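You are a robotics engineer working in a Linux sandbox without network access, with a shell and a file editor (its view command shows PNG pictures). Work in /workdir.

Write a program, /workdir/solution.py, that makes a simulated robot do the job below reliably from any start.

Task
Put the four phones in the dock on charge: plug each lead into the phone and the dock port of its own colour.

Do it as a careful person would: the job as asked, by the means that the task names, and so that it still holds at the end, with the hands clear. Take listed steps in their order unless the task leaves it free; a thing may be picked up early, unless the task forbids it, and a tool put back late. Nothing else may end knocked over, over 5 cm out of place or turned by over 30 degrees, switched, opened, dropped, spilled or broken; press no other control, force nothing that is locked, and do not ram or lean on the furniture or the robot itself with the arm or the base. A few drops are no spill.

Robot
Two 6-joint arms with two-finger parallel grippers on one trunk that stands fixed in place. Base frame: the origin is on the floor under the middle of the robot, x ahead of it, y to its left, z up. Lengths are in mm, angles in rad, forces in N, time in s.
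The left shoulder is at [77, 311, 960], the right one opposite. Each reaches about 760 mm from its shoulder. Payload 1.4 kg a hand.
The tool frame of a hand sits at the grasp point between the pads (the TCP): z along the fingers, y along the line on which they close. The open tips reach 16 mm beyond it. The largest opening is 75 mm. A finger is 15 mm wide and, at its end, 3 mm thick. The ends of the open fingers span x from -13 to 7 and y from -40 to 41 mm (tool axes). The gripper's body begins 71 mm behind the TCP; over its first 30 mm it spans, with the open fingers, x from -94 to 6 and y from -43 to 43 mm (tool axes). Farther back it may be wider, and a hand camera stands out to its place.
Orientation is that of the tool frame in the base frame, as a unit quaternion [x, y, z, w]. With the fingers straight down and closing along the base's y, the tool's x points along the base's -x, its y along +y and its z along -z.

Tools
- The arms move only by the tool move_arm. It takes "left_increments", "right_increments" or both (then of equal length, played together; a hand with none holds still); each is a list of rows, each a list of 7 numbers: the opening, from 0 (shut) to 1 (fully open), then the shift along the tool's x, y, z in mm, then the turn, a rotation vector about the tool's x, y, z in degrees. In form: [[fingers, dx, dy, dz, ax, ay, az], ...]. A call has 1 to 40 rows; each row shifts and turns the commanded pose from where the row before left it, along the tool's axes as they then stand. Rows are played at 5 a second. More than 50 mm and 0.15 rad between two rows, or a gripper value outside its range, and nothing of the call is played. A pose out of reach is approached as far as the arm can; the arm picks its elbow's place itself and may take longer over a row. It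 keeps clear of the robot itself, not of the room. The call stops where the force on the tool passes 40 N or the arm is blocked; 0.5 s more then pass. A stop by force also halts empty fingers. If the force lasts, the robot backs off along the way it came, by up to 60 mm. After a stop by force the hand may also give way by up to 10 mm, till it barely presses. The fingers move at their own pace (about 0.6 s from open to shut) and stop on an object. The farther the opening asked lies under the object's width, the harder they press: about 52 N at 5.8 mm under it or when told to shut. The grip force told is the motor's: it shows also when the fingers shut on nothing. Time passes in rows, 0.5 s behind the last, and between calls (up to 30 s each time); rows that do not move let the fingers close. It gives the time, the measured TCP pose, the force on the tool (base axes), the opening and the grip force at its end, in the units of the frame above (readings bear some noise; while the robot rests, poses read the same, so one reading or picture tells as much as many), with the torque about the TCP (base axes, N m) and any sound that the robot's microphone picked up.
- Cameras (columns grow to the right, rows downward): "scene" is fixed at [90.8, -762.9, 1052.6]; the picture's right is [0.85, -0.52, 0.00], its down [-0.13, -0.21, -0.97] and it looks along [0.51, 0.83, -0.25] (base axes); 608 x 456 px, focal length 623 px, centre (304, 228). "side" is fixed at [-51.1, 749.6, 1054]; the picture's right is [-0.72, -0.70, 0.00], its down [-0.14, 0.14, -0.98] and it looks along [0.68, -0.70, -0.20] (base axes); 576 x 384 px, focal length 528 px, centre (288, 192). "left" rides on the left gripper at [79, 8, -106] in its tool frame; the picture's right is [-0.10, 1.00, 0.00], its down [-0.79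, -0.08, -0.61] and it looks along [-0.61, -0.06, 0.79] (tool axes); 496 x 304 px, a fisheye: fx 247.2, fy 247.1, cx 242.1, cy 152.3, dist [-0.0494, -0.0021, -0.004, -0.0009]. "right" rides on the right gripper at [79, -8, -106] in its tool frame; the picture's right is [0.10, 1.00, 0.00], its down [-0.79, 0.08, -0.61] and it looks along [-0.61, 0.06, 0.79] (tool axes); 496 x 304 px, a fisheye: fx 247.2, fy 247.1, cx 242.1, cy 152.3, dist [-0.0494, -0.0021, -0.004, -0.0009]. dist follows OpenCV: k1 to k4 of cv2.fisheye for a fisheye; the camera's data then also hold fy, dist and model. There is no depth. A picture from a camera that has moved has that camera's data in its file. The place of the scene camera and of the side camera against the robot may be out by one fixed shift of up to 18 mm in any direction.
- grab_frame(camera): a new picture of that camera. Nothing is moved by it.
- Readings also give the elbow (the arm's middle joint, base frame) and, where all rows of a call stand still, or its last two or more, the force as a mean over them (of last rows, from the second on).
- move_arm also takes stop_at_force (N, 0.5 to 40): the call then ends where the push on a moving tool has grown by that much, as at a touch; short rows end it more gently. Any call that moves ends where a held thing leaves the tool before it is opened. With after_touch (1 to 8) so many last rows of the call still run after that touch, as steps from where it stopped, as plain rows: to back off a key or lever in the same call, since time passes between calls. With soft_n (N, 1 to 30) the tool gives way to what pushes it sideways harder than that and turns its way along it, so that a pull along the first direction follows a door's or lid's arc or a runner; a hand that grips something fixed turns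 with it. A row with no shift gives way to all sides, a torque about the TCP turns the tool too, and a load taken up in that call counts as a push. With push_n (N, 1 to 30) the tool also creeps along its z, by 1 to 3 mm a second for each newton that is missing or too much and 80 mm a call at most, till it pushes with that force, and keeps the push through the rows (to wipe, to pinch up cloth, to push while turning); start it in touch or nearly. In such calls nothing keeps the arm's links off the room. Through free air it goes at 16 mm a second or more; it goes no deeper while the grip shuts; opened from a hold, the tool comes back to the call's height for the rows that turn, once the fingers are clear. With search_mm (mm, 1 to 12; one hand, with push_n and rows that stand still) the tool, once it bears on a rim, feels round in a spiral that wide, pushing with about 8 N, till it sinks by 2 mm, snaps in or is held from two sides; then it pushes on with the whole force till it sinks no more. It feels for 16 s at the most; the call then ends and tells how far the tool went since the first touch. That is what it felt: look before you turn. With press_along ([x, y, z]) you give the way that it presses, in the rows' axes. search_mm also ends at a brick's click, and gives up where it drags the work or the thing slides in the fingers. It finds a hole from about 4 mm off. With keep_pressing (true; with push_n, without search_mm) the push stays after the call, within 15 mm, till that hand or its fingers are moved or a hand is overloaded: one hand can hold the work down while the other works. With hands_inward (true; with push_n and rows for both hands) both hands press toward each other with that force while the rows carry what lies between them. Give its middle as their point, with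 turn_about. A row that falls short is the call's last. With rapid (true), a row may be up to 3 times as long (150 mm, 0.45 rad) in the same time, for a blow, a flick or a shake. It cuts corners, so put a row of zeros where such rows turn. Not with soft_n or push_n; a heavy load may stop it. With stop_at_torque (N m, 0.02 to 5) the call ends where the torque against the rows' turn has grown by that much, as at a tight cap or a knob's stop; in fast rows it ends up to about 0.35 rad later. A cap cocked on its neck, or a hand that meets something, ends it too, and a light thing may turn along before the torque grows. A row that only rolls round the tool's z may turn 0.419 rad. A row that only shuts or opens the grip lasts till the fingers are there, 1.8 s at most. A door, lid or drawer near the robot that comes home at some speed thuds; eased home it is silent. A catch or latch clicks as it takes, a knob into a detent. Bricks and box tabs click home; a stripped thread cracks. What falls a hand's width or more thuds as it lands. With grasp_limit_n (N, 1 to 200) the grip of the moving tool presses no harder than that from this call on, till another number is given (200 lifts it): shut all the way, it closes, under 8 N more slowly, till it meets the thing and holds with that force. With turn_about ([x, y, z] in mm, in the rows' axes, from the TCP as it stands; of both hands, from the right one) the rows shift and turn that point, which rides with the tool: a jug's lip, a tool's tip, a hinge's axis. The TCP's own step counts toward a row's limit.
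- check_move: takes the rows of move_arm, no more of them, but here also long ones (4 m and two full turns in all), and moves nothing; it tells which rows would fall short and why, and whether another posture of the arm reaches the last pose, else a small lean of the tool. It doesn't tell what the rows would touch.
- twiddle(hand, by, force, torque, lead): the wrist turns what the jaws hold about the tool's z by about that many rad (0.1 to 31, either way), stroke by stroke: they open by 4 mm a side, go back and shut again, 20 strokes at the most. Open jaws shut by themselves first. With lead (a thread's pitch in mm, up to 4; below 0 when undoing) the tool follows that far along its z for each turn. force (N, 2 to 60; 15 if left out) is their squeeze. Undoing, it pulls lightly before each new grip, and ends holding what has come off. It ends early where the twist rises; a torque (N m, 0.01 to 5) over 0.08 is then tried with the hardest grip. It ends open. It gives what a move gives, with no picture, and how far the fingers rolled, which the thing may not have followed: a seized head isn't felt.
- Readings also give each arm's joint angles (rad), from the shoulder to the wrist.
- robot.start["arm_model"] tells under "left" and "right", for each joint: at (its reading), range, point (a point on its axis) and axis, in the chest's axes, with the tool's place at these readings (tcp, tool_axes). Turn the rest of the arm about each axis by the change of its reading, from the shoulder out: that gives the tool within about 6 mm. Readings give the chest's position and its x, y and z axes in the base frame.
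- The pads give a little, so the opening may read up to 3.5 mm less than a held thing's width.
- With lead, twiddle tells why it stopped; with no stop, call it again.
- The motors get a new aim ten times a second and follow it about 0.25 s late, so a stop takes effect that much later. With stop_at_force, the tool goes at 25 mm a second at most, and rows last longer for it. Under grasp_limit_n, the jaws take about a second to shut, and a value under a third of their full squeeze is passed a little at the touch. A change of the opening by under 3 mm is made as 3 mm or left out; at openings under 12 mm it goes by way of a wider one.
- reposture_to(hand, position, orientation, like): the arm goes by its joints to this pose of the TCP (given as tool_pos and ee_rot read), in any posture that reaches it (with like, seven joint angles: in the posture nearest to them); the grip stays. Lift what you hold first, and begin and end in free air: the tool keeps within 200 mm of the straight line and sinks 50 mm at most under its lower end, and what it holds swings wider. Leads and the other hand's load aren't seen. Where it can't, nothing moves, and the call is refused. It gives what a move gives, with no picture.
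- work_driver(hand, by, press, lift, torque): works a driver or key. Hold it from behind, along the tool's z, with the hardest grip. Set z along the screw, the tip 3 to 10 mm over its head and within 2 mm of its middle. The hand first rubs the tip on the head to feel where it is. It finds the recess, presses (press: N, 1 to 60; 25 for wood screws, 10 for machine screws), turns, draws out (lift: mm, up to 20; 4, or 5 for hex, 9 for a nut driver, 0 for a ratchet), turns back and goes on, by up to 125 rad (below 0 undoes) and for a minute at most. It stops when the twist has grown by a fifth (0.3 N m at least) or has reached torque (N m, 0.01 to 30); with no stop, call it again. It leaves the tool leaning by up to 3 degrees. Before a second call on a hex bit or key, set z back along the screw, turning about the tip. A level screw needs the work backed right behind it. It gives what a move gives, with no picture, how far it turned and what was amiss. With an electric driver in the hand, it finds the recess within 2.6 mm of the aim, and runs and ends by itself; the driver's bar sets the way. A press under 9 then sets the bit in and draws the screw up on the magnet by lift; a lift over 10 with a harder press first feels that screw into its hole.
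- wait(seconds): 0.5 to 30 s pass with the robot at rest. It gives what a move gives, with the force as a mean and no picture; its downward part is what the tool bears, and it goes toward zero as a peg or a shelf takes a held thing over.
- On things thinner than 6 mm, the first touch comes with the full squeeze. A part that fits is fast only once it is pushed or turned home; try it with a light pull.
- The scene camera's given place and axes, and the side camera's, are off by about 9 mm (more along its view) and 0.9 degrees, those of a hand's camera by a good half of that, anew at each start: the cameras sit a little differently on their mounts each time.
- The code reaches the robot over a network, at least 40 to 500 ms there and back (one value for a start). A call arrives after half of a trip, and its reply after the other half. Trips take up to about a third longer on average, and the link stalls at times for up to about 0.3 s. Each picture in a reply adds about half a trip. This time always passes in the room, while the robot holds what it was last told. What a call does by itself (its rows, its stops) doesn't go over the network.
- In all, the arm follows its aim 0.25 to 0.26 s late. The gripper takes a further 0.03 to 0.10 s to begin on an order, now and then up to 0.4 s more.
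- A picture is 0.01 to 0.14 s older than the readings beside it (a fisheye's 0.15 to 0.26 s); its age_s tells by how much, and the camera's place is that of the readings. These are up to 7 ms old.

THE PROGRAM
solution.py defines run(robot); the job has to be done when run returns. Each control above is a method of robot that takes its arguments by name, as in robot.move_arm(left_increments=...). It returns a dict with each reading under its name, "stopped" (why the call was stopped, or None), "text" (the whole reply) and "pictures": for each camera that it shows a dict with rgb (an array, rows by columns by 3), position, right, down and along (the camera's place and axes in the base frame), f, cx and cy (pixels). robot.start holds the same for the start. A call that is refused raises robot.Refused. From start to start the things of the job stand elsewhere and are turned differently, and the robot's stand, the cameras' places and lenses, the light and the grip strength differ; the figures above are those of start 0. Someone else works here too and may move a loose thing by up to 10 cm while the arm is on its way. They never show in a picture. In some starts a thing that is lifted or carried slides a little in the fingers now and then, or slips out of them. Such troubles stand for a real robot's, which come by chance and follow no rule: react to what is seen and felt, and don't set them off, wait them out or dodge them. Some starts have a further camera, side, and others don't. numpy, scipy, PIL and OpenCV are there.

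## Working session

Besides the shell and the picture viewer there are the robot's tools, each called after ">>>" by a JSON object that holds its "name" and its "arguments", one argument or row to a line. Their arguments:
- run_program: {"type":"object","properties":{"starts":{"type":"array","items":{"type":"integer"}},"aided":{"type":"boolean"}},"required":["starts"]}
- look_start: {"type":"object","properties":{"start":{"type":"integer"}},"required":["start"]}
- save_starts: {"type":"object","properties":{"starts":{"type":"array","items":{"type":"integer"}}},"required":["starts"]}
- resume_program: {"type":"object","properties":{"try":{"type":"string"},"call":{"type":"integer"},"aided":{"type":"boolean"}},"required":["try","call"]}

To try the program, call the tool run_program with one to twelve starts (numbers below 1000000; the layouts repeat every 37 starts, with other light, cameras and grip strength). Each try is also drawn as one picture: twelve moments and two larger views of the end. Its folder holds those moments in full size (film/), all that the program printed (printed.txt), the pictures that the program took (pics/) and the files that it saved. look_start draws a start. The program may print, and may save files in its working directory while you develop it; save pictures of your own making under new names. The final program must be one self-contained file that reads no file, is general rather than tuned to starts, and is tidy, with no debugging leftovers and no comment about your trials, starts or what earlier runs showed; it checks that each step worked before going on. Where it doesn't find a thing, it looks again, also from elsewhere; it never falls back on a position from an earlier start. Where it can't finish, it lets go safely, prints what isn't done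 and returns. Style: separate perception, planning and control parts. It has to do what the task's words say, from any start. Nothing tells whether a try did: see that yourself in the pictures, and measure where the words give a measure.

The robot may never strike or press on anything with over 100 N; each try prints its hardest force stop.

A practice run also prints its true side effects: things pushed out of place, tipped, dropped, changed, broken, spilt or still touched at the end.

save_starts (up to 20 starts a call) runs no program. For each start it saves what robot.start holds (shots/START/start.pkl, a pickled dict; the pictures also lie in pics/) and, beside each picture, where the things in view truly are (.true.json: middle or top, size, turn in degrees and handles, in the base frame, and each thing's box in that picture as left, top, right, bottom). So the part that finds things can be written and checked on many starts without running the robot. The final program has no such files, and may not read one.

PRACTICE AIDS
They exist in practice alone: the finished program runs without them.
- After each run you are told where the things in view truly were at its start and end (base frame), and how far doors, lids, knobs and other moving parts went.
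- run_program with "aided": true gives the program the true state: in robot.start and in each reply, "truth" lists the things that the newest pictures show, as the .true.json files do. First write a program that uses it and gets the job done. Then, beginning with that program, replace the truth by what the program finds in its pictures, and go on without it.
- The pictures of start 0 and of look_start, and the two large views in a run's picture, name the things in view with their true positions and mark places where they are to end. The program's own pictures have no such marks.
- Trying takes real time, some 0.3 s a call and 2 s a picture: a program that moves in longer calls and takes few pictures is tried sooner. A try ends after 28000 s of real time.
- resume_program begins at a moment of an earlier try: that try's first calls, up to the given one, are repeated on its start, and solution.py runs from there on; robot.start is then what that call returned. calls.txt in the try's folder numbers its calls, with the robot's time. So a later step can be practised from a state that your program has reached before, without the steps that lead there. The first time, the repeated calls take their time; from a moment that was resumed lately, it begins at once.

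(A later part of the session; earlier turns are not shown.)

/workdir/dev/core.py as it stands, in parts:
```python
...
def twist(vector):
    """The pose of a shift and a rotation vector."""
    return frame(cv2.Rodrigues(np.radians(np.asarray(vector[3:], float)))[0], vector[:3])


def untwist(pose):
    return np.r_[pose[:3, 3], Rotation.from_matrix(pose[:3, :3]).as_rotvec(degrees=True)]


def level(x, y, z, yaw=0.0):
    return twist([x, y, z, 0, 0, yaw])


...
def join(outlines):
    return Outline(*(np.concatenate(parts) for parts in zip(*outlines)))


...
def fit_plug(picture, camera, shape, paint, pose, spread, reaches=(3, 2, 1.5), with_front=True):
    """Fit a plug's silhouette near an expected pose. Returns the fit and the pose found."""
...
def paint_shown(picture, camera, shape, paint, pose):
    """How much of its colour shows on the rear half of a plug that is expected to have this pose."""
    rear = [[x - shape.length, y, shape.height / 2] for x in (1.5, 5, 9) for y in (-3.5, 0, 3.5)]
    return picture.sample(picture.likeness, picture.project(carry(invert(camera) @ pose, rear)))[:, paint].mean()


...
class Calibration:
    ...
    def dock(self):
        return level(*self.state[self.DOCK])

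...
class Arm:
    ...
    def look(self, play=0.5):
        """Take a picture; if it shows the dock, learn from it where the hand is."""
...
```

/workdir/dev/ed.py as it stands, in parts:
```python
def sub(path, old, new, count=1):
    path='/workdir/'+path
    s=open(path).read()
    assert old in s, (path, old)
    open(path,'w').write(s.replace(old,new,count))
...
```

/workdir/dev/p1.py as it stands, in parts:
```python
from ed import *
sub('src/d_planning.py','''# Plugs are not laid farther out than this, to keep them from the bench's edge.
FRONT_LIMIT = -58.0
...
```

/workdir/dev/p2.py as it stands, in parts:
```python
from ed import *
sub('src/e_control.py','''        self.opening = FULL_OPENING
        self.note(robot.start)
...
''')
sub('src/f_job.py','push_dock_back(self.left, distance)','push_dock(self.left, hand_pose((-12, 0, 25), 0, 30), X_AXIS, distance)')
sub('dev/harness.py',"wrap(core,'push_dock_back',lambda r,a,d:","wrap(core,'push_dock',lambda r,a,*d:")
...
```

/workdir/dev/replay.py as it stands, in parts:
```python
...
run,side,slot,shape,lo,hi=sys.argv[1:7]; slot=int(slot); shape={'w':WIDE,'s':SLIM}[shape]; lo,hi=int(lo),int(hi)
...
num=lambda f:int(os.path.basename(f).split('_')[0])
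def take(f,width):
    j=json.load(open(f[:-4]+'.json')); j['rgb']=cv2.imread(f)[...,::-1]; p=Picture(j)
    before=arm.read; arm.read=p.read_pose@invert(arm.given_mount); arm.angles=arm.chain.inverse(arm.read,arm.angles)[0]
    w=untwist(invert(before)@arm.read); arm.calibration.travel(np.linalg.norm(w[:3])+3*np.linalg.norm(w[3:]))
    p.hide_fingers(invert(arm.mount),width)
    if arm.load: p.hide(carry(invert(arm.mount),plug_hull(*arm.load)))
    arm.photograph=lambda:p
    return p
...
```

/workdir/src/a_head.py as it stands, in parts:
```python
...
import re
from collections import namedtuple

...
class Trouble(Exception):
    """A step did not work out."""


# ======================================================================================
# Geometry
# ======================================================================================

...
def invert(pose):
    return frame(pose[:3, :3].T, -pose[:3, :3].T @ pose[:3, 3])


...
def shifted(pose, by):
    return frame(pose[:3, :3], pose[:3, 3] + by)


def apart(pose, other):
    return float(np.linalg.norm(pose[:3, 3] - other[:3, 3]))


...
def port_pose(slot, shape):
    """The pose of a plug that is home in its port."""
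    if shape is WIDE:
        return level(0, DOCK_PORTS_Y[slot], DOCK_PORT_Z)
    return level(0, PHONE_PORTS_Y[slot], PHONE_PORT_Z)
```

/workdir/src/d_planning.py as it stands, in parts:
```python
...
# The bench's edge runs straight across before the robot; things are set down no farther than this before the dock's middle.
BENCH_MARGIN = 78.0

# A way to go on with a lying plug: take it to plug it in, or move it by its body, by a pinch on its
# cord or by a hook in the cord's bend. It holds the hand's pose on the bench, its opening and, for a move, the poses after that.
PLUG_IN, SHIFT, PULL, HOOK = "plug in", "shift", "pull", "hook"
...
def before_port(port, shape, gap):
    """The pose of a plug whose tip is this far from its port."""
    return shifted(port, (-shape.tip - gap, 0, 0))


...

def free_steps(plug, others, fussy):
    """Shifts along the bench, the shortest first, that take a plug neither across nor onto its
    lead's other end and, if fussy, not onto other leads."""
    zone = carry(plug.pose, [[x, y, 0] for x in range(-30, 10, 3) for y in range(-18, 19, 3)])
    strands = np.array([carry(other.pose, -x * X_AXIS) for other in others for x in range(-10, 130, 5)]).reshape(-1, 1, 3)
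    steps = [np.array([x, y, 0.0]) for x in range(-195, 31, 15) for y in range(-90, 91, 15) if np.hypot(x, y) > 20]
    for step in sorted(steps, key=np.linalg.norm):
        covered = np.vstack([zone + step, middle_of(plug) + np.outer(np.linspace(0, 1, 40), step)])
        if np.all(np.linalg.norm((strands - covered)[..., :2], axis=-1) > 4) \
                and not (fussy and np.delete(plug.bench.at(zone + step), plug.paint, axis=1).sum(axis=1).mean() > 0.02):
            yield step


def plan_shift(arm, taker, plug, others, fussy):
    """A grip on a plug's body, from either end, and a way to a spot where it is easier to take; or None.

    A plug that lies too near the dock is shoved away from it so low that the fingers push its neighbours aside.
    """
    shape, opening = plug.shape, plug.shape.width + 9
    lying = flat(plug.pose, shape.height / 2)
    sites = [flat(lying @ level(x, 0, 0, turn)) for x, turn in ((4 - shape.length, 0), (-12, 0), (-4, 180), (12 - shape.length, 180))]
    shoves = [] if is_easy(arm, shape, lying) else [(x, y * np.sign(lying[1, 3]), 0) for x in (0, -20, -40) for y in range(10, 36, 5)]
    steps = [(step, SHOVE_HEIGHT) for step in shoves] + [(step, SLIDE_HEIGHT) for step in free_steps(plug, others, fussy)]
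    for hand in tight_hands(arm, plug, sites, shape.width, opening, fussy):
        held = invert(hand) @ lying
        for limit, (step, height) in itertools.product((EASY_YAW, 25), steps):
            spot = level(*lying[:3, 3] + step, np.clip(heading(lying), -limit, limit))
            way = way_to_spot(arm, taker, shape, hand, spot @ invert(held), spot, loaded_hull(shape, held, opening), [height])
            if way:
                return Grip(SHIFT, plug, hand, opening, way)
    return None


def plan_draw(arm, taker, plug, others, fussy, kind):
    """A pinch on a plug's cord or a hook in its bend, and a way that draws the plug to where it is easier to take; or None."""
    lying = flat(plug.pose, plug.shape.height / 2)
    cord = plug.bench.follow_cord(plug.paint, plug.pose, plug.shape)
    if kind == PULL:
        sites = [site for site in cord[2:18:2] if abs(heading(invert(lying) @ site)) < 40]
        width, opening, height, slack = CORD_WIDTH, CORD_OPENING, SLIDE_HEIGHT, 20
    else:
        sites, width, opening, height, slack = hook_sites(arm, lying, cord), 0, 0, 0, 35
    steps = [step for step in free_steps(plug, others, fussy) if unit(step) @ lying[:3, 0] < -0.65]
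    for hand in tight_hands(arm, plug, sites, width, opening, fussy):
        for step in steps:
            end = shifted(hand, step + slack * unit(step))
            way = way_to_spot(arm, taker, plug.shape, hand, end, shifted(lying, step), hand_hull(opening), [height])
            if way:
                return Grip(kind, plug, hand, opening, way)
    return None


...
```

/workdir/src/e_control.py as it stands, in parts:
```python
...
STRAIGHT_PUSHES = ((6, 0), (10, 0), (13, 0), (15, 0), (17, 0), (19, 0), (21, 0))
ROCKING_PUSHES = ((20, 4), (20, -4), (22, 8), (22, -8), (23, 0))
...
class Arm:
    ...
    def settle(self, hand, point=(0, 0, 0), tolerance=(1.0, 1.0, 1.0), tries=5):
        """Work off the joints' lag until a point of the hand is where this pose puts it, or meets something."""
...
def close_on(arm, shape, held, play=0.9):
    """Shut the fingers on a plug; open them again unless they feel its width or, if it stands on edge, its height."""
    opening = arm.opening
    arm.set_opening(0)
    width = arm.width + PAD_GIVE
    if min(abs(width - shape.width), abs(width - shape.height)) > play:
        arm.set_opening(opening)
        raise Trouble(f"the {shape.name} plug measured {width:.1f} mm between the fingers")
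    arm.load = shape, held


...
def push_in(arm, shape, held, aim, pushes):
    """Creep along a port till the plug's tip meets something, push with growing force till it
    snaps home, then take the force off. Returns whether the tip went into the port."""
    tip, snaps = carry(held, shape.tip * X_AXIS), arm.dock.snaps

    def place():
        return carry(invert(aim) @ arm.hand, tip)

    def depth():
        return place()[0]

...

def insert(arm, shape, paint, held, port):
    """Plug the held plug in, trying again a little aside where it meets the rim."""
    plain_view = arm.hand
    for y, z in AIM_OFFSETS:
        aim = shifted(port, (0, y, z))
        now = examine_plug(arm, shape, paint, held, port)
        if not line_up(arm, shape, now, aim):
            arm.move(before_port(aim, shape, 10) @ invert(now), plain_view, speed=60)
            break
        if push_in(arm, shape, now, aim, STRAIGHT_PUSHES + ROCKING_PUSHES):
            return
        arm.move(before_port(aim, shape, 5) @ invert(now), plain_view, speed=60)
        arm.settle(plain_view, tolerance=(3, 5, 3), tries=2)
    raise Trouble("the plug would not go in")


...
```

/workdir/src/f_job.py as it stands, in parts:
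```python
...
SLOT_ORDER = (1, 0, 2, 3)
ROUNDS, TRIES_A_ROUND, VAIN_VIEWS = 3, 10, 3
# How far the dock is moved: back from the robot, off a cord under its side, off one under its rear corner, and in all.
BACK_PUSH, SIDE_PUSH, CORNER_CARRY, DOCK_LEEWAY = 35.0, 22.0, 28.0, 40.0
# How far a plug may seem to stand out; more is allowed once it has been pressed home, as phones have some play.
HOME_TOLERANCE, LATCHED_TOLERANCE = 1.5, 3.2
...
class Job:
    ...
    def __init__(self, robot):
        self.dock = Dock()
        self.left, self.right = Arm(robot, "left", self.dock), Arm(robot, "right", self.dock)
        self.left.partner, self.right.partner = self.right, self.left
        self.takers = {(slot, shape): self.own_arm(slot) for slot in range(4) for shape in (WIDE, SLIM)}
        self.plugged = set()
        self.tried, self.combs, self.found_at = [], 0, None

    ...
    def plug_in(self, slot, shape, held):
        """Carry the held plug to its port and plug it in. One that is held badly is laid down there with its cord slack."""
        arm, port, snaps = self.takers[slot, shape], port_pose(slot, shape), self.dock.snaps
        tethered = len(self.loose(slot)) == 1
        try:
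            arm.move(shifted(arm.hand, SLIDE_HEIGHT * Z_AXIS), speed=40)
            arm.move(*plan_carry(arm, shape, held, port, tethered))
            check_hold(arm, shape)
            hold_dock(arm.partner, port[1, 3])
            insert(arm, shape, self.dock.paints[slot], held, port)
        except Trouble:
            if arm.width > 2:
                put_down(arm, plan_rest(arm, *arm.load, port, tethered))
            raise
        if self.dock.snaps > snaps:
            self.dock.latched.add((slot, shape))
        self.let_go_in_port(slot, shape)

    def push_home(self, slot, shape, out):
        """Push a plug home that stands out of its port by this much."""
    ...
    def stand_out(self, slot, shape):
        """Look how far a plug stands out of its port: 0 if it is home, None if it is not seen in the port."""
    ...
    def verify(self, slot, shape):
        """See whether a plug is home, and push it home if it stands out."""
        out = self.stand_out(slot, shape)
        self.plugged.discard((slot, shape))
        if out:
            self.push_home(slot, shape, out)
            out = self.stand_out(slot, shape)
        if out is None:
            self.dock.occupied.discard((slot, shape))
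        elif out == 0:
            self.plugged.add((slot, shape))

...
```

```bash
cd /workdir; for s in 373 389 393; do echo "== $s"; cut -c1-110 v/r$s.txt | head -60; done
```

```text
== 373
381 tip [-12.1  42.4  -0.8  -0.2   0.9   0.4] 0.75 PLAIN [-0.8 -1.6  0. ]
384 tip [-1.7 -1.3  1.4 -0.9  0.1 -0.3] 0.77  [-0.7 -1.4  0. ]
388 tip [-0.3 -1.1 -0.7 -0.5  0.6 -0.1] 0.77  [ -0.3   4.9 -18.5]
390 tip [ 0.9 -1.6 -0.3 -0.5  0.4 -0.4] 0.73  [-0.7 -1.4  0. ]
392 tip [ 0.6 -0.6  0.7  0.1  0.3 -0.3] 0.72  [-0.7 -1.4  0. ]
403 tip [ 4.9  0.2 -1.3 -0.2  0.4 -0.7] 0.67  [-0.7 -1.5  0. ]
405 tip [ 4.2  0.4 -1.   0.1  0.6 -0.8] 0.73  [-0.7 -1.4  0. ]
407 tip [ 3.6  0.7 -0.6  0.5  0.5 -0.7] 0.72  [-0.7 -1.5  0. ]
409 tip [ 2.6  1.   0.5  0.5  0.2 -0.7] 0.72  [-0.7 -1.4  0. ]
411 tip [ 2.5  1.1  0.6  0.6  0.1 -0.7] 0.72  [-0.7 -1.5  0. ]
414 tip [-15.1  42.8  -0.3   0.6  -0.    0.5] 0.71 PLAIN [-0.7 -1.4  0. ]
417 tip [-1.5  0.6 -1.5 -0.  -0.2  0.1] 0.73  [ -0.2   6.  -21. ]
421 tip [-0.6 -0.4 -0.2 -0.2 -0.2 -0.3] 0.75  [-0.8 -1.6  0. ]
431 tip [ 4.   0.7 -0.4  0.3  0.3 -0.2] 0.74  [-0.7 -1.4  0. ]
433 tip [ 4.2  0.7 -0.5  0.   0.3 -0.2] 0.71  [-0.7 -1.4  0. ]
435 tip [ 3.8  0.7 -0.6  0.4  0.3 -0.3] 0.7  [-0.7 -1.4  0. ]
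437 tip [ 3.5  0.8 -1.   0.5  0.4 -0.3] 0.68  [-0.7 -1.5  0. ]
439 tip [ 3.5  0.9 -1.4  0.4  0.3 -0.3] 0.72  [-0.7 -1.4  0. ]
442 tip [-14.   42.2  -0.8   0.4   0.4   0.6] 0.73 PLAIN [-0.7 -1.5  0. ]
445 tip [-2.1  1.1  3.8 -0.2  0.1 -0.2] 0.74  [-0.8 -1.6  0. ]
448 tip [-0.9 -0.7  1.6 -0.  -0.  -0.2] 0.71  [-0.7 -1.4  0. ]
457 tip [ 4.8 -0.9  2.4 -0.5  0.9 -0.2] 0.73  [-0.8 -1.6  0. ]
459 tip [ 4.4 -0.7  2.4 -0.4  0.5 -0.1] 0.72  [-0.1  1.1 -5.5]
461 tip [ 3.9 -0.4  2.4 -0.3  0.4 -0.1] 0.71  [-0.8 -1.6  0. ]
463 tip [ 3.4 -0.1  2.6 -0.3  0.6 -0.2] 0.72  [-0.8 -1.6  0. ]
465 tip [ 3.3 -0.1  2.5 -0.4  0.8 -0.2] 0.72  [-0.1  1.1 -5.5]
468 tip [-15.5  40.5   1.2   0.7  -0.1   0.8] 0.75 PLAIN [-1.2 -3.6  6.5]
471 tip [-2.8  2.  -0.2 -0.2 -0.3 -0. ] 0.77  [-0.2 -0.4  0. ]
475 tip [-1.6  0.1  0.5  0.  -0.1 -0.2] 0.75  [-0.6 -1.2  0. ]
479 tip [-0.4  1.4  1.2  0.   0.1 -0.5] 0.74  [ -0.3   2.8 -12.5]
489 tip [ 4.8  2.  -0.1 -0.4 -0.1 -0.2] 0.71  [-0.7 -1.4  0. ]
491 tip [ 4.8  2.2  0.2 -0.3  0.2 -0.5] 0.7  [-0.7 -1.4  0. ]
493 tip [ 4.9  2.1 -0.3 -0.3  0.3 -0.4] 0.69  [-0.7 -1.4  0. ]
495 tip [ 5.4  1.9 -1.4 -0.6  0.2 -0.1] 0.72  [-0.7 -1.4  0. ]
497 tip [ 5.5  1.8 -1.5 -0.7  0.4  0. ] 0.71  [-0.7 -1.3  0. ]
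499 tip [ 5.5  1.7 -2.8 -0.7  0.4  0.3] 0.74  [-0.5 -1.1  0. ]
501 tip [ 5.   1.9 -2.7 -0.7  0.5  0.4] 0.69  [-0.5 -1.1  0. ]
503 tip [ 4.5  2.2 -2.  -0.6  4.   0.2] 0.71  [-0.8 -1.2 -1.5]
505 tip [ 4.2  2.1 -1.9 -0.5 -3.2  0.2] 0.75  [-0.6 -1.2  0. ]
508 tip [ 4.3  2.3 -2.8 -0.6  8.3 -0.2] 0.74  [-0.6 -1.1  0. ]
== 389
530 tip [-16.5  -0.6 -14.4   0.   -0.1   0.1] 0.61 PLAIN [0.3 0.4 1.5]
533 tip [-6.6  0.5  0.2 -0.  -1.1  0.5] 0.65  [0.6 1.2 0. ]
535 tip [-4.1  0.1 -0.6 -0.1 -0.9 -0.2] 0.63  [0.5 1.1 0. ]
542 tip [ 3.5 -0.4  2.6 -0.4 -2.  -0.1] 0.65  [0.4 0.8 0. ]
544 tip [ 3.5 -0.6  1.8  0.  -0.7 -0.3] 0.67  [0.4 0.9 0. ]
546 tip [ 3.6 -0.7  1.8 -0.  -0.4 -0.3] 0.68  [0.4 0.8 0. ]
548 tip [ 3.6 -0.7  1.8 -0.2 -0.6 -0.2] 0.67  [0.4 0.9 0. ]
550 tip [ 3.6 -0.8  1.8 -0.1 -0.4 -0.2] 0.65  [0.4 0.8 0. ]
552 tip [ 3.6 -0.9  1.8 -0.1 -0.5 -0.1] 0.66  [0.4 0.9 0. ]
554 tip [ 3.6 -0.9  1.7 -0.2 -0.3 -0.2] 0.67  [0.4 0.8 0. ]
556 tip [ 3.6 -1.1  1.5 -0.1  3.3  0. ] 0.67  [0.4 0.9 0. ]
558 tip [ 3.7 -1.1  1.9 -0.2 -4.2 -0.1] 0.65  [0.5 1.  0. ]
560 tip [ 3.4 -1.4  1.1 -0.3  7.6  0.5] 0.65  [0.4 0.8 0.6]
562 tip [ 3.7 -1.4  2.5 -1.1 -8.7 -0. ] 0.62  [0.4 0.9 0. ]
564 tip [ 3.6 -1.7  1.5 -0.8 -0.9  0.4] 0.66  [0.4 0.9 0. ]
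== 393
971 tip [-11.1  -2.5 -16.5   0.7  -0.4   0.4] 0.67 PLAIN [0.5 1.  0.6]
974 tip [-4.7  2.2 -1.   0.5 -2.9  0.3] 0.7  [0.6 1.3 0. ]
978 tip [-0.9 -0.2 -1.2 -0.1 -2.7 -0.1] 0.71  [0.5 1.  0.6]
986 tip [ 4.8  2.9  0.5  0.4 -3.5  0.1] 0.69  [0.7 1.5 0. ]
988 tip [ 4.9  3.2  0.4  0.3 -2.9 -0. ] 0.7  [0.7 1.4 0. ]
990 tip [ 4.9  3.   0.4  0.3 -2.3  0.4] 0.69  [0.7 1.4 0. ]
992 tip [ 4.9  3.   0.4  0.3 -2.6  0.5] 0.71  [0.7 1.4 0. ]
994 tip [ 4.9  2.9  0.5  0.3 -2.3  0.3] 0.7  [0.6 1.4 0. ]
998 tip [-12.1  -3.7 -14.6   0.3  -0.7   0. ] 0.68 PLAIN [0.5 0.5 2.6]
1001 tip [-5.9  3.1 -0.9  0.4 -4.2 -0. ] 0.71  [0.7 1.4 0. ]
1005 tip [-0.1  0.2 -2.  -0.1 -4.1 -0.1] 0.73  [0.6 1.3 0. ]
1013 tip [ 4.9 -0.8 -2.4  0.  -4.  -0.5] 0.7  [0.5 1.1 0. ]
1015 tip [ 4.9 -1.  -2.4  0.2 -3.4 -0.1] 0.7  [0.5 1.1 0. ]
1017 tip [ 4.9 -1.1 -2.3  0.1 -3.5  0. ] 0.69  [0.5 1.1 0. ]
1019 tip [ 4.9 -1.2 -2.1 -0.3 -3.4  0.3] 0.69  [0.6 1.2 0. ]
1021 tip [ 5.  -1.3 -2.3 -0.4 -3.5  0.3] 0.69  [0.5 1.  0.6]
1024 tip [-11.2   0.2 -16.8   0.5  -0.6   0.3] 0.66 PLAIN [0.4 0.3 4. ]
1027 tip [-5.1  0.6 -0.   0.2 -4.7 -0.2] 0.73  [0.5 1.1 0. ]
1031 tip [-2.2 -0.3 -0.6  0.4 -4.3 -0. ] 0.68  [0.5 1.1 0. ]
1035 tip [-1.1  0.   2.   0.  -4.5  0.1] 0.74  [0.6 1.3 0. ]
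1037 tip [-1.1 -0.   1.6  0.  -4.6  0.1] 0.71  [0.6 1.3 0. ]
1041 tip [ 4.9  0.5  2.3 -0.4 -5.3 -0.2] 0.7  [0.6 1.3 0. ]
1043 tip [ 5.   0.4  2.1 -0.2 -3.9 -0.6] 0.71  [0.6 1.3 0. ]
1045 tip [ 5.   0.3  2.   0.1 -3.8 -0.5] 0.71  [0.6 1.2 0. ]
1047 tip [ 5.   0.3  2.  -0.2 -3.7 -0.2] 0.72  [0.6 1.2 0. ]
1049 tip [ 5.   0.2  2.  -0.1 -3.7 -0.1] 0.71  [0.6 1.2 0. ]
1053 tip [-11.1  -0.2 -14.9   0.5  -0.5   0. ] 0.67 PLAIN [0.5 0.5 2.6]
1056 tip [-4.8  2.3 -0.3  0.1 -4.1  0. ] 0.71  [0.5 1.1 0. ]
1060 tip [-0.8  1.6 -0.5  0.  -4.  -0.2] 0.71  [0.5 0.6 2.6]
1068 tip [ 5.4  0.9 -0.5 -0.1 -4.9  0. ] 0.69  [1.  2.2 0. ]
1070 tip [ 6.4  0.7 -1.5  0.1 -4.4 -0.2] 0.7  [0.8 1.7 0. ]
1072 tip [ 7.6  0.5 -1.5 -0.1 -4.1  0. ] 0.7  [0.7 1.4 0. ]
1074 tip [ 8.1  0.3 -1.6 -0.  -4.   0.2] 0.7  [0.7 1.6 0. ]
1076 tip [ 8.5  0.3 -1.5 -0.  -4.   0.1] 0.69  [0.7 1.6 0. ]
```

View /workdir/v/d393.png

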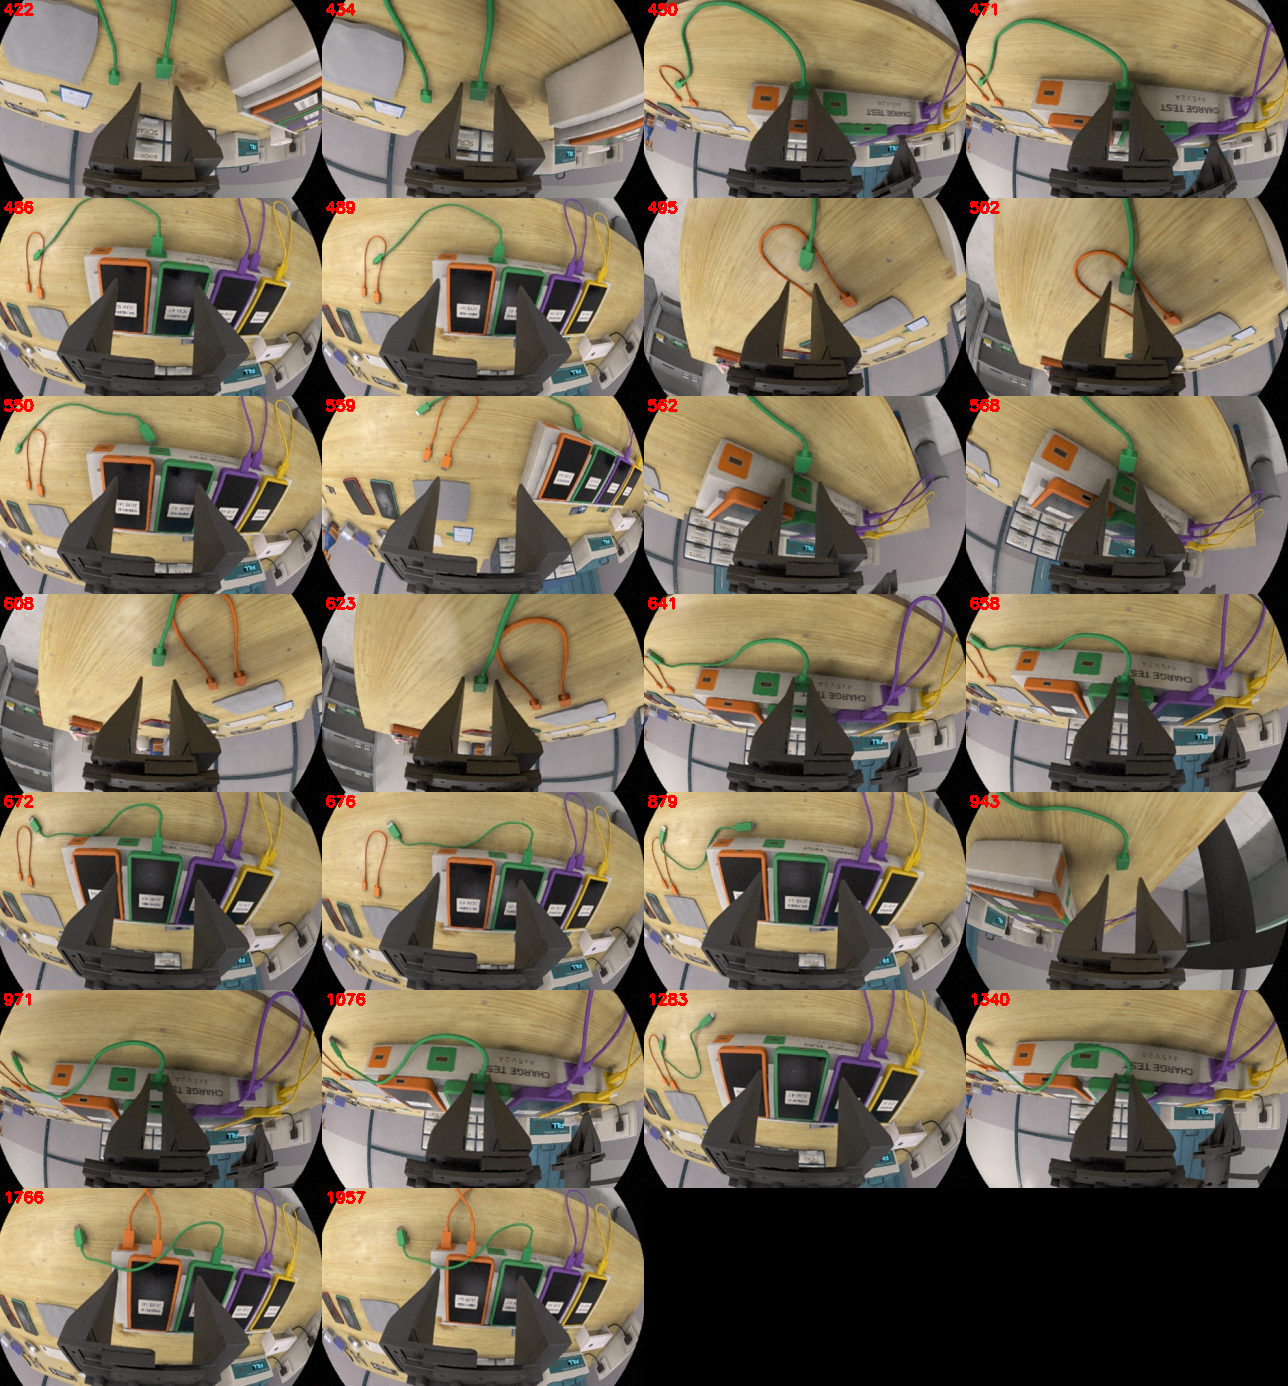

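```bash
cd /workdir; cat > dev/rimstat.py <<'X'
import glob,re,collections,numpy as np
np.set_printoptions(precision=1,suppress=True,linewidth=200)
for f in sorted(glob.glob('/workdir/runs/0[6-9]*/out.txt')):
    L=open(f).read().split('\n'); i0=None; chain=[]
    for i,l in enumerate(L):
        if 'lined up' in l: i0=i
        if ' pushed ' in l and 'dock' not in l and i0 is not None:
            seg=L[i0:i+1]; snap=any('snap' in s for s in seg); ent='True' in l
            d=[[float(v) for v in re.search(r'tip \[([^\]]*)\]',s).group(1).split()[:3]] for s in seg if ' tip [' in s]
            chain.append((snap,ent,np.array(d)))
            if ent:
                if len(chain)>1:
                    print(f.split('/')[3],' | '.join(('S' if s else 'E' if e else 'x')+str(np.median(d,axis=0) if not s else d[-1]) if len(d) else ('S' if s else 'x') for s,e,d in chain))
                chain=[]
            i0=None
X
python3 dev/rimstat.py; f=$(ls runs/08*/out.txt | tail -1); grep -n "lined up" -A14 $f | head -40 | cut -c1-200
```

```text
062_start39 x[ 2.4  1.2 -1.9] | S[ 7.3 -0.7 -0.4]
068_start115 x[-0.4  0.6 -0.2] | S[ 4.9  0.2 -0.1]
068_start119 x[ 1.1 -1.7 -1.2] | S[4.6 0.6 1.3]
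070_start120 x[18.1 -0.8  6.2] | x[14.   0.4  5. ] | x[22.7  0.3  9.5] | x[24.   2.2 10.7] | x[19.4  1.2  6.8] | S[ 3.8 -0.6 -0.1]
070_start130 x[1.  1.5 1.2] | S[ 4.2 -0.5  1.3]
070_start132 x[ 2.4 -1.1 -0.7] | x[ 4.4  0.5 -1.6] | x[2.7 0.4 0.1] | x[ 2.1 -1.4  1.4] | x[ 2.5 -1.   0.8] | S[3.6 0.1 0.8]
073_start150 x[ 3.4 -0.3 -1.7] | x[ 3.  -0.6 -0.3] | E[ 4.5 -0.7 -3.3]
073_start152 x[ 1.5  6.3 -0.3] | x[1.4 6.8 0.6] | x[ 1.4  6.4 -2. ] | E[1.4 7.7 1.7]
073_start152 x[ 0.2  4.  -1. ] | x[ 0.3  1.3 -0.4] | x[0.2 4.2 0. ] | x[ 1.   6.1 -0.1] | x[1.  9.2 0.1] | S[ 6.3  0.1 -0.3]
073_start157 x[2.5 4.1 1. ] | S[7.4 1.2 0.2]
073_start158 x[ 2.8  1.  -2. ] | S[ 9.2 -0.8  0.5]
073_start158 x[ 0.3  0.3 -0.3] | x[-2.9 -0.7 -0.6] | S[ 1.5  0.2 -0.7]
073_start159 x[ 1.3 -0.9  1. ] | x[ 2.1 -0.7 -0.4] | x[ 2.1 -0.5 -3.9] | x[ 1.2  0.4 -0.4] | x[ 1.7  0.8 -1.3] | S[3.9 0.3 1. ]
073_start161 x[ 1.2  0.9 -0.3] | S[ 4.4 -1.1  1.3]
073_start167 x[1.7 3.1 0.5] | S[9.  1.  0.4]
073_start170 x[-0.4  0.9 -0.8] | x[-0.4  1.2 -1.2] | S[ 2.5 -0.5  3. ]
073_start170 x[ 1.4 -1.2 -0.3] | x[1.8 7.1 0.6] | S[ 6.5  1.  -1.7]
076_start135 x[-2.4  0.5 -1.2] | x[-2.3 -0.5 -1.3] | S[ 0.7  0.1 -0. ]
076_start144 x[ 3.8  0.8 -1.2] | S[ 8.3 -0.8 -0.1]
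076_start173 x[ 1.4 -1.  -1.9] | S[4.8 0.6 1.2]
078_start184 x[-1.6 -0.4 -2.3] | S[ 2.   0.8 -3.6]
078_start190 x[-1.4  0.9 -2.8] | x[ 0.4 -1.3 -1.9] | S[3.5 0.  0. ]
079_start187 x[ 1.1 -1.6  0.5] | x[ 1.1 -1.   0.1] | S[5.7 0.1 0.4]
080_start186 x[ 1.7  2.3 -0.9] | S[5.1 0.1 0.9]
080_start186 x[ 2.8 -1.  -0.6] | S[7.5 1.  0.6]
080_start221 x[-3.8 -0.2 -1.4] | x[-3.7  0.2 -0.9] | S[ 0.8  0.  -1.1]
080_start221 x[ 0.6  1.7 -1.3] | x[ 0.6  0.6 -1.9] | S[ 4.  -0.9 -1.2]
087_start326 x[ 3.3  0.8 -1.4] | S[ 8.7 -1.2 -0.3]
087_start329 x[-0.3  0.6 -3.7] | S[4.  0.1 1.7]
68:   217 lined up [-2.6 -0.3  0.4 -0.  -0.  -0.1] (257, 0.93) [-1.6 -1.1  2.9] (array([-21.,  40.,  50.]), 0, 91)
69-       219 tip~ [-2.4  0.2 -0.4] F [-9.4  1.8 12.9]
70-       221 tip [ 0.1 -0.5  0.3 -0.2  0.2  0.1] F [-10.7  -1.4  11.6] (array([-18.,  40.,  50.]), 0, 91)
71-       223 tip [ 1.7 -0.4  0.4 -0.1 -0.   0.3] F [-9.  -0.2  2.4] (array([-17.,  40.,  50.]), 0, 92)
72-       225 tip [ 2.3 -0.2  0.5  0.   0.2  0. ] F [-13.8  -0.8  -0.4] (array([-16.,  40.,  51.]), 0, 92)
73-       227 tip [ 2.5 -0.1  0.9  0.1  0.3  0.2] F [-15.5   2.1  -0.5] (array([-16.,  40.,  51.]), 0, 91)
74-       228 heard: snap
75-   229 pushed True [-4.7  1.4 10.3] (array([-14.,  41.,  50.]), 0, 92)
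76-241 seated slim purple -0.4 (1.0, 1.0) {'wide': (array([-33., 219.,   4.]), 52, 90), 'slim': (array([-14.,  41.,  51.]), 0, 91)}
77-frozen job241 at call 241
78-   244 plugs purple [('wide', array([-23., 231.,   4.,  53.]), 0.95, 303)]
79-   245 grip [-36. 213.   0.  53. -30.  -0.] 30.0
80-   247 plugs purple [('wide', array([-22., 231.,   4.,  51.]), 0.91, 180)]
81-   253 touch [-37.4 212.    2.4  51.2 -30.2   0.4] aim [-36.9 211.5] [-0.5 -1.   7.5]
82-255 picked wide w 14.7 [-0.4 -1.1  0.2] (0.94, 0.94)
--
86:   275 lined up [-2.  -0.4  0.2 -0.  -0.1  0.1] (165, 0.96) [-0.6  0.7 -0.4] (array([-25.,  81.,  22.]), 0, 90)
87-       277 tip~ [-0.3 -0.3  0.2] F [-4.3  1.7  5. ]
88-       279 tip~ [-0.5 -0.6 -0.6] F [-3.7  1.1  9. ]
89-       281 tip [ 1.9 -0.6  0.3 -0.3 -0.6  0.4] F [-10.3   3.2   8.5] (array([-21.,  81.,  22.]), 0, 91)
90-       283 tip [ 3.9 -0.4  0.4  0.1 -0.1  0.4] F [-9.4 -0.8  3.3] (array([-19.,  81.,  22.]), 0, 90)
91-       284 heard: snap
92-   285 pushed True [-6.1  2.7 16.4] (array([-14.,  82.,  22.]), 0, 91)
93-297 seated wide purple 1.1 (1.0, 1.0) {'wide': (array([-14.,  82.,  22.]), 0, 91), 'slim': (array([-14.,  41.,  51.]), 0, 91)}
94-== connect 0 t 293
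95-frozen job297 at call 297
96-frozen job297 at call 297
97-   300 plugs yellow [('slim', array([ 58., 311.,   3.,  14.]), 0.65, 292), ('wide', array([ 48., 352.,   4.,  16.]), 0.68, 294)]
98-   301 grip [ 39. 306.   0.  14. -30.   0.] 27.0
99-   303 plugs yellow [('slim', array([ 61., 312.,   1.,  13.]), 0.77, 184), ('wide', array([ 51., 354.,   2.,  14.]), 0.7, 186)]
100-   311 touch [ 39.9 307.8   0.1  13.5 -29.9  -0.2] aim [ 40.4 307.5] [-4.1 -1.3  7.1]
--
106:   334 lined up [-2.1  0.2  0.4  0.2  0.2 -0.4] (200, 0.88) [-1.2  0.   0.4] (array([-23., 122.,  50.]), 0, 91)
107-       336 tip~ [-1.9 -0.3 -0.6] F [-4.4 -0.5  9.4]
108-       338 tip [ 0.5  0.2  0.5 -0.   0.1 -0.1] F [-11.8  -0.6   7. ] (array([-20., 122.,  51.]), 0, 91)
109-       340 tip [ 1.6  0.2  0.6  0.1  0.1 -0.3] F [-9.4 -0.4 -3. ] (array([-19., 122.,  51.]), 0, 91)
110-       342 tip [ 2.9  0.2  0.5 -0.   0.2 -0.2] F [-17.4   2.3   2.3] (array([-18., 122.,  51.]), 0, 91)
111-       343 heard: snap
112-   344 pushed True [-6.4 -0.2 14.2] (array([-15., 123.,  51.]), 0, 91)
113-356 seated slim yellow -0.4 (0.94, 0.94) {'wide': (array([-21., 293.,   4.]), 46, 90), 'slim': (array([-15., 123.,  51.]), 0, 91)}
```

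```bash
cd /workdir; cat dev/ed.py; cat dev/build.sh; cat > dev/ed_tmp.py <<'X'
import sys; sys.path.insert(0,'dev')
from ed import *
sub('src/a_head.py','''    """A step did not work out."""
''','''    """A step did not work out."""


class Missing(Trouble):
    """The fingers closed on nothing."""
''')
sub('src/e_control.py','''        raise Trouble(f"the {shape.name} plug measured {width:.1f} mm between the fingers")
''','''        if width < shape.height - 2:
            raise Missing(f"the fingers missed the {shape.name} plug")
        raise Trouble(f"the {shape.name} plug measured {width:.1f} mm between the fingers")
''')
sub('src/e_control.py','''snaps home, then take the force off. Returns whether the tip went into the port."""''',
 '''snaps home, then take the force off. Returns whether the tip seems to have gone into the port."""''')
sub('src/e_control.py','''def insert(arm, shape, paint, held, port):
    """Plug the held plug in, trying again a little aside where it meets the rim."""
    plain_view = arm.hand
''','''def insert(arm, shape, paint, held, port, part_way):
    """Plug the held plug in, trying again a little aside till it snaps home or, if part_way will do, goes in at all.

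    Only the snap is sure: a plug that slides in the fingers on the rim also seems to go in.
    """
    plain_view, snaps = arm.hand, arm.dock.snaps
''')
sub('src/e_control.py','''        if push_in(arm, shape, now, aim, STRAIGHT_PUSHES + ROCKING_PUSHES):
            return
''','''        if push_in(arm, shape, now, aim, STRAIGHT_PUSHES + ROCKING_PUSHES):
            if part_way or arm.dock.snaps > snaps:
                return
            arm.settle(before_port(aim, shape, 3) @ invert(now), tolerance=(2, 2, 2), tries=3)
''')
sub('src/f_job.py','''        self.plugged = set()
''','''        self.plugged, self.insertions = set(), Counter()
''')
sub('src/a_head.py','from collections import namedtuple','from collections import Counter, namedtuple')
sub('src/f_job.py','''            insert(arm, shape, self.dock.paints[slot], held, port)
''','''            self.insertions[slot, shape] += 1
            insert(arm, shape, self.dock.paints[slot], held, port, self.insertions[slot, shape] > STRICT_INSERTIONS)
''')
sub('src/f_job.py','''ROUNDS, TRIES_A_ROUND, VAIN_VIEWS = 3, 10, 3
''','''ROUNDS, TRIES_A_ROUND, VAIN_VIEWS = 3, 10, 3
# A plug that has not snapped home in so many takes may be left part way in, to be pushed home with a new grip.
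STRICT_INSERTIONS = 3
''')
sub('src/f_job.py','''            self.push_home(slot, shape, out)
            out = self.stand_out(slot, shape)
''','''            try:
                self.push_home(slot, shape, out)
                out = self.stand_out(slot, shape)
            except Missing:
                out = None
''')
sub('src/d_planning.py','''BENCH_MARGIN = 78.0
''','''BENCH_MARGIN = 78.0
# Within this distance of the port that holds one end of a lead, the other end does not pull at it.
SLACK_RADIUS = 190.0
''')
sub('src/d_planning.py','''def free_steps(plug, others, fussy):
    """Shifts along the bench, the shortest first, that take a plug neither across nor onto its
    lead's other end and, if fussy, not onto other leads."""
''','''def keeps_slack(dock, plug, step):
    """Whether a plug can be shifted by a step without pulling its lead's other end out of its port."""
    ports = [port_pose(slot, shape) for slot, shape in dock.occupied if dock.paints[slot] == plug.paint]
    return all(apart(shifted(plug.pose, step), port) < max(SLACK_RADIUS, apart(plug.pose, port)) for port in ports)


def free_steps(dock, plug, others, fussy):
    """Shifts along the bench, the shortest first, that take a plug neither across nor onto its
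    lead's other end, nor too far from it and, if fussy, not onto other leads."""
''')
sub('src/d_planning.py','''        if np.all(np.linalg.norm((strands - covered)[..., :2], axis=-1) > 4) \\''','''        if keeps_slack(dock, plug, step) and np.all(np.linalg.norm((strands - covered)[..., :2], axis=-1) > 4) \\''')
sub('src/d_planning.py','for step in free_steps(plug, others, fussy)]','for step in free_steps(arm.dock, plug, others, fussy)]')
sub('src/d_planning.py','for step in free_steps(plug, others, fussy) if','for step in free_steps(arm.dock, plug, others, fussy) if')
X
python3 dev/ed_tmp.py; grep -n "free_steps" src/*.py dev/harness.py; ls dev/ends | tail -3; grep -n "389" -A30 dev/ends/100.txt | head -50
```

```text
def sub(path, old, new, count=1):
    path='/workdir/'+path
    s=open(path).read()
    assert old in s, (path, old)
    open(path,'w').write(s.replace(old,new,count))
def between(path, a, b, new):
    path='/workdir/'+path
    s=open(path).read(); i=s.index(a); j=s.index(b,i) if b else len(s)
    open(path,'w').write(s[:i]+new+s[j:])
#!/bin/bash
cd /workdir; cat src/[a-z]_*.py > dev/core.py
src/d_planning.py:209:def free_steps(dock, plug, others, fussy):
src/d_planning.py:231:    steps = [(step, SHOVE_HEIGHT) for step in shoves] + [(step, SLIDE_HEIGHT) for step in free_steps(arm.dock, plug, others, fussy)]
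src/d_planning.py:251:    steps = [step for step in free_steps(arm.dock, plug, others, fussy) if unit(step) @ lying[:3, 0] < -0.65]
092.txt
095.txt
096.txtgrep: dev/ends/100.txt: No such file or directory
```

View /workdir/v/d389.png

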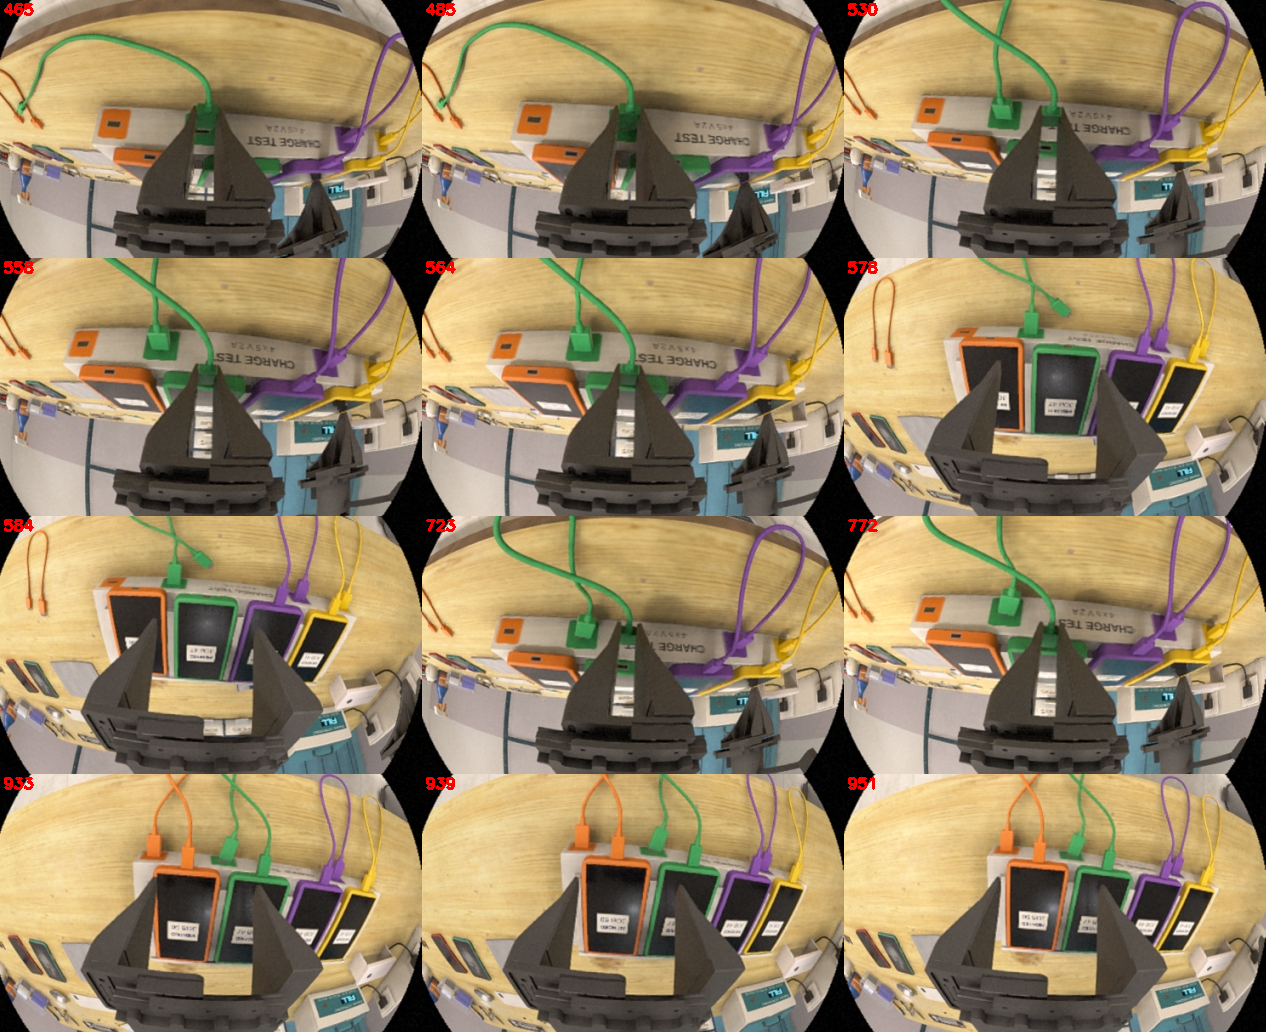

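```bash
cd /workdir; bash dev/build.sh; cat > dev/askew.py <<'X'
import sys; src=open('/workdir/dev/replay.py').read().split("port=port_pose(slot,shape); held=None")[0]; exec(src)
port=port_pose(slot,shape)
for f in fs:
    if lo<=num(f)<=hi:
        take(f,75); p=arm.look(2.0)
        if not arm.sighting: p=arm.look(2.0)
        if not arm.sighting: print(num(f),'no dock'); continue
        camera=invert(arm.sighting.pose); paint=dock.paints[slot]; res=[]
        if abs(camera[1,3]-port[1,3])>60 or camera[2,3]<150: continue
        for yaws,pitches in (((0,3,-3,6,-6),(0,)),((0,3,-3,6,-6,9,-9,12,-12,15,-15),(0,)),((0,3,-3,6,-6,9,-9,12,-12,15,-15),(0,-10,10))):
            fits=[fit_plug(p,camera,shape,paint,port@level(-out,0,0,yaw)@twist([0,0,0,0,pt,0]),[4,0.4,0.3,0.4,1,0.7],with_front=False) for yaw in yaws for pt in pitches for out in (0,shape.tip/2,shape.tip)]
            fit,pose=max(fits,key=lambda e:e[0].inliers)
            res.append((untwist(invert(port)@pose).round(1),round(fit.share,2),round(fit.inliers),round(paint_shown(p,camera,shape,paint,pose),2)))
        print(num(f)); [print('   ',*r) for r in res]
X
python3 dev/askew.py 100_start389 right 2 w 780 965; python3 dev/askew.py 100_start393 right 2 w 480 565;  python3 dev/askew.py 100_start373 left 0 w 510 560
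```

```text
786
    [-6.   0.2 -0.   0.   0.  -6. ] 0.3 6 0.83
    [ -1.    0.3  -0.    0.1   0.  -15. ] 0.74 14 1.0
    [ -2.8   0.9  -0.5  -1.2  -9.9 -15. ] 0.89 17 1.0
793 no dock
802 no dock
818 no dock
821 no dock
825 no dock
829 no dock
831 no dock
833 no dock
837 no dock
839 no dock
841 no dock
843 no dock
845 no dock
865 no dock
875 no dock
886 no dock
889 no dock
892 no dock
897 no dock
899 no dock
914
    [-5.   0.1  0.   0.   0.  -6. ] 0.21 4 0.97
    [ -2.9   0.7  -0.    0.    0.  -14.9] 0.74 14 1.0
    [ -2.9   0.7  -0.    0.    0.  -14.9] 0.74 14 1.0
933
    [-13.2   0.4   0.   -0.    0.   -3.1] 0.21 4 0.31
    [ -3.1  -0.1   0.    0.   -0.  -14.9] 0.74 14 1.0
    [ -3.    0.8  -0.6  -1.3  -9.9 -15. ] 0.84 16 1.0
936
    [-11.1   0.2   0.    0.   -0.   -6. ] 0.35 7 0.47
    [ -3.1   0.9  -0.    0.    0.  -12.2] 0.79 15 1.0
    [ -2.6   0.7  -0.5  -1.3  -9.9 -15. ] 1.0 19 1.0
939
    [-4.   0.1  0.  -0.  -0.  -6. ] 0.26 5 0.99
    [ -3.3   0.    0.    0.   -0.  -14.9] 0.74 14 1.0
    [ -3.3   0.    0.    0.   -0.  -14.9] 0.74 14 1.0
942
    [-11.8   0.3  -0.    0.    0.   -6. ] 0.29 7 0.4
    [ -2.    0.4  -0.    0.   -0.  -14.8] 0.9 18 1.0
    [ -1.4   0.9  -0.3  -1.  -10.  -12.3] 0.9 18 1.0
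945
    [-12.9   0.4   0.   -0.   -0.   -3.1] 0.26 5 0.33
    [ -2.8   0.6  -0.1   0.    0.  -15. ] 0.74 14 1.0
    [ -3.1   1.1  -0.5  -1.3 -10.  -15. ] 0.79 15 1.0
951
    [-3.7 -0.2  0.   0.  -0.   5.9] 0.3 6 0.52
    [ -3.4   0.1   0.    0.   -0.  -14.9] 0.79 15 1.0
    [ -3.2   1.1  -0.6  -1.3  -9.9 -15. ] 0.89 17 1.0
957
    [-10.6   0.2  -0.    0.   -0.   -6. ] 0.25 5 0.45
    [ -1.    0.7  -0.   -0.   -0.  -12.5] 1.0 24 1.0
    [ -1.    0.7  -0.   -0.   -0.  -12.5] 1.0 24 1.0
486
    [-0.1  0.  -0.   0.  -0.  -0.1] 0.96 23 1.0
    [-0.1  0.  -0.   0.  -0.  -0.1] 0.96 23 1.0
    [-0.1  0.  -0.   0.  -0.  -0.1] 0.96 23 1.0
489
    [ 0.3 -0.2 -0.   0.  -0.  -2.9] 0.89 17 1.0
    [ 0.3 -0.2 -0.   0.  -0.  -2.9] 0.89 17 1.0
    [ 0.1  0.1 -0.  -0.2 -9.9 -3. ] 1.0 19 1.0
495 no dock
502 no dock
550
    [-3.7  0.1  0.   0.   0.  -0. ] 0.2 4 0.0
    [-3.2  0.4 -0.  -0.   0.   8.9] 0.25 6 0.0
    [ -4.4  -0.1   0.1  -0.3 -10.1  -3. ] 0.4 8 0.0
553
    [-3.3 -0.2 -0.  -0.  -0.   0. ] 0.16 3 0.0
    [-3.3 -0.2 -0.  -0.  -0.   0. ] 0.16 3 0.0
    [ -3.5  -0.2   0.2  -0.  -10.1   0. ] 0.37 7 0.0
556
    [-4.1 -0.2  0.   0.  -0.   3.1] 0.3 6 0.0
    [-4.1 -0.2  0.   0.  -0.   3.1] 0.3 6 0.0
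    [-4.1 -0.2  0.   0.  -0.   3.1] 0.3 6 0.0
523
    [ 1.2 -0.5 -0.  -0.   0.  -6.1] 0.54 13 1.0
    [ 1.2 -0.5 -0.  -0.   0.  -6.1] 0.54 13 1.0
    [ 1.2 -0.5 -0.  -0.   0.  -6.1] 0.54 13 1.0
526
    [ 0.1  0.3 -0.   0.  -0.  -6.1] 0.11 2 1.0
    [-11.3   0.4   0.   -0.   -0.  -11.9] 0.45 9 1.0
    [-11.3   0.4   0.   -0.   -0.  -11.9] 0.45 9 1.0
530
    [-11.5   0.6   0.   -0.    0.   -0. ] 0.7 14 1.0
    [-11.5   0.6   0.   -0.    0.   -0. ] 0.7 14 1.0
    [-11.5   0.6   0.   -0.    0.   -0. ] 0.7 14 1.0
538
    [-8.1 -0.1  0.  -0.   0.  -6. ] 0.33 8 0.99
    [-8.1 -0.1  0.  -0.   0.  -6. ] 0.33 8 0.99
    [-8.1 -0.1  0.  -0.   0.  -6. ] 0.33 8 0.99
```

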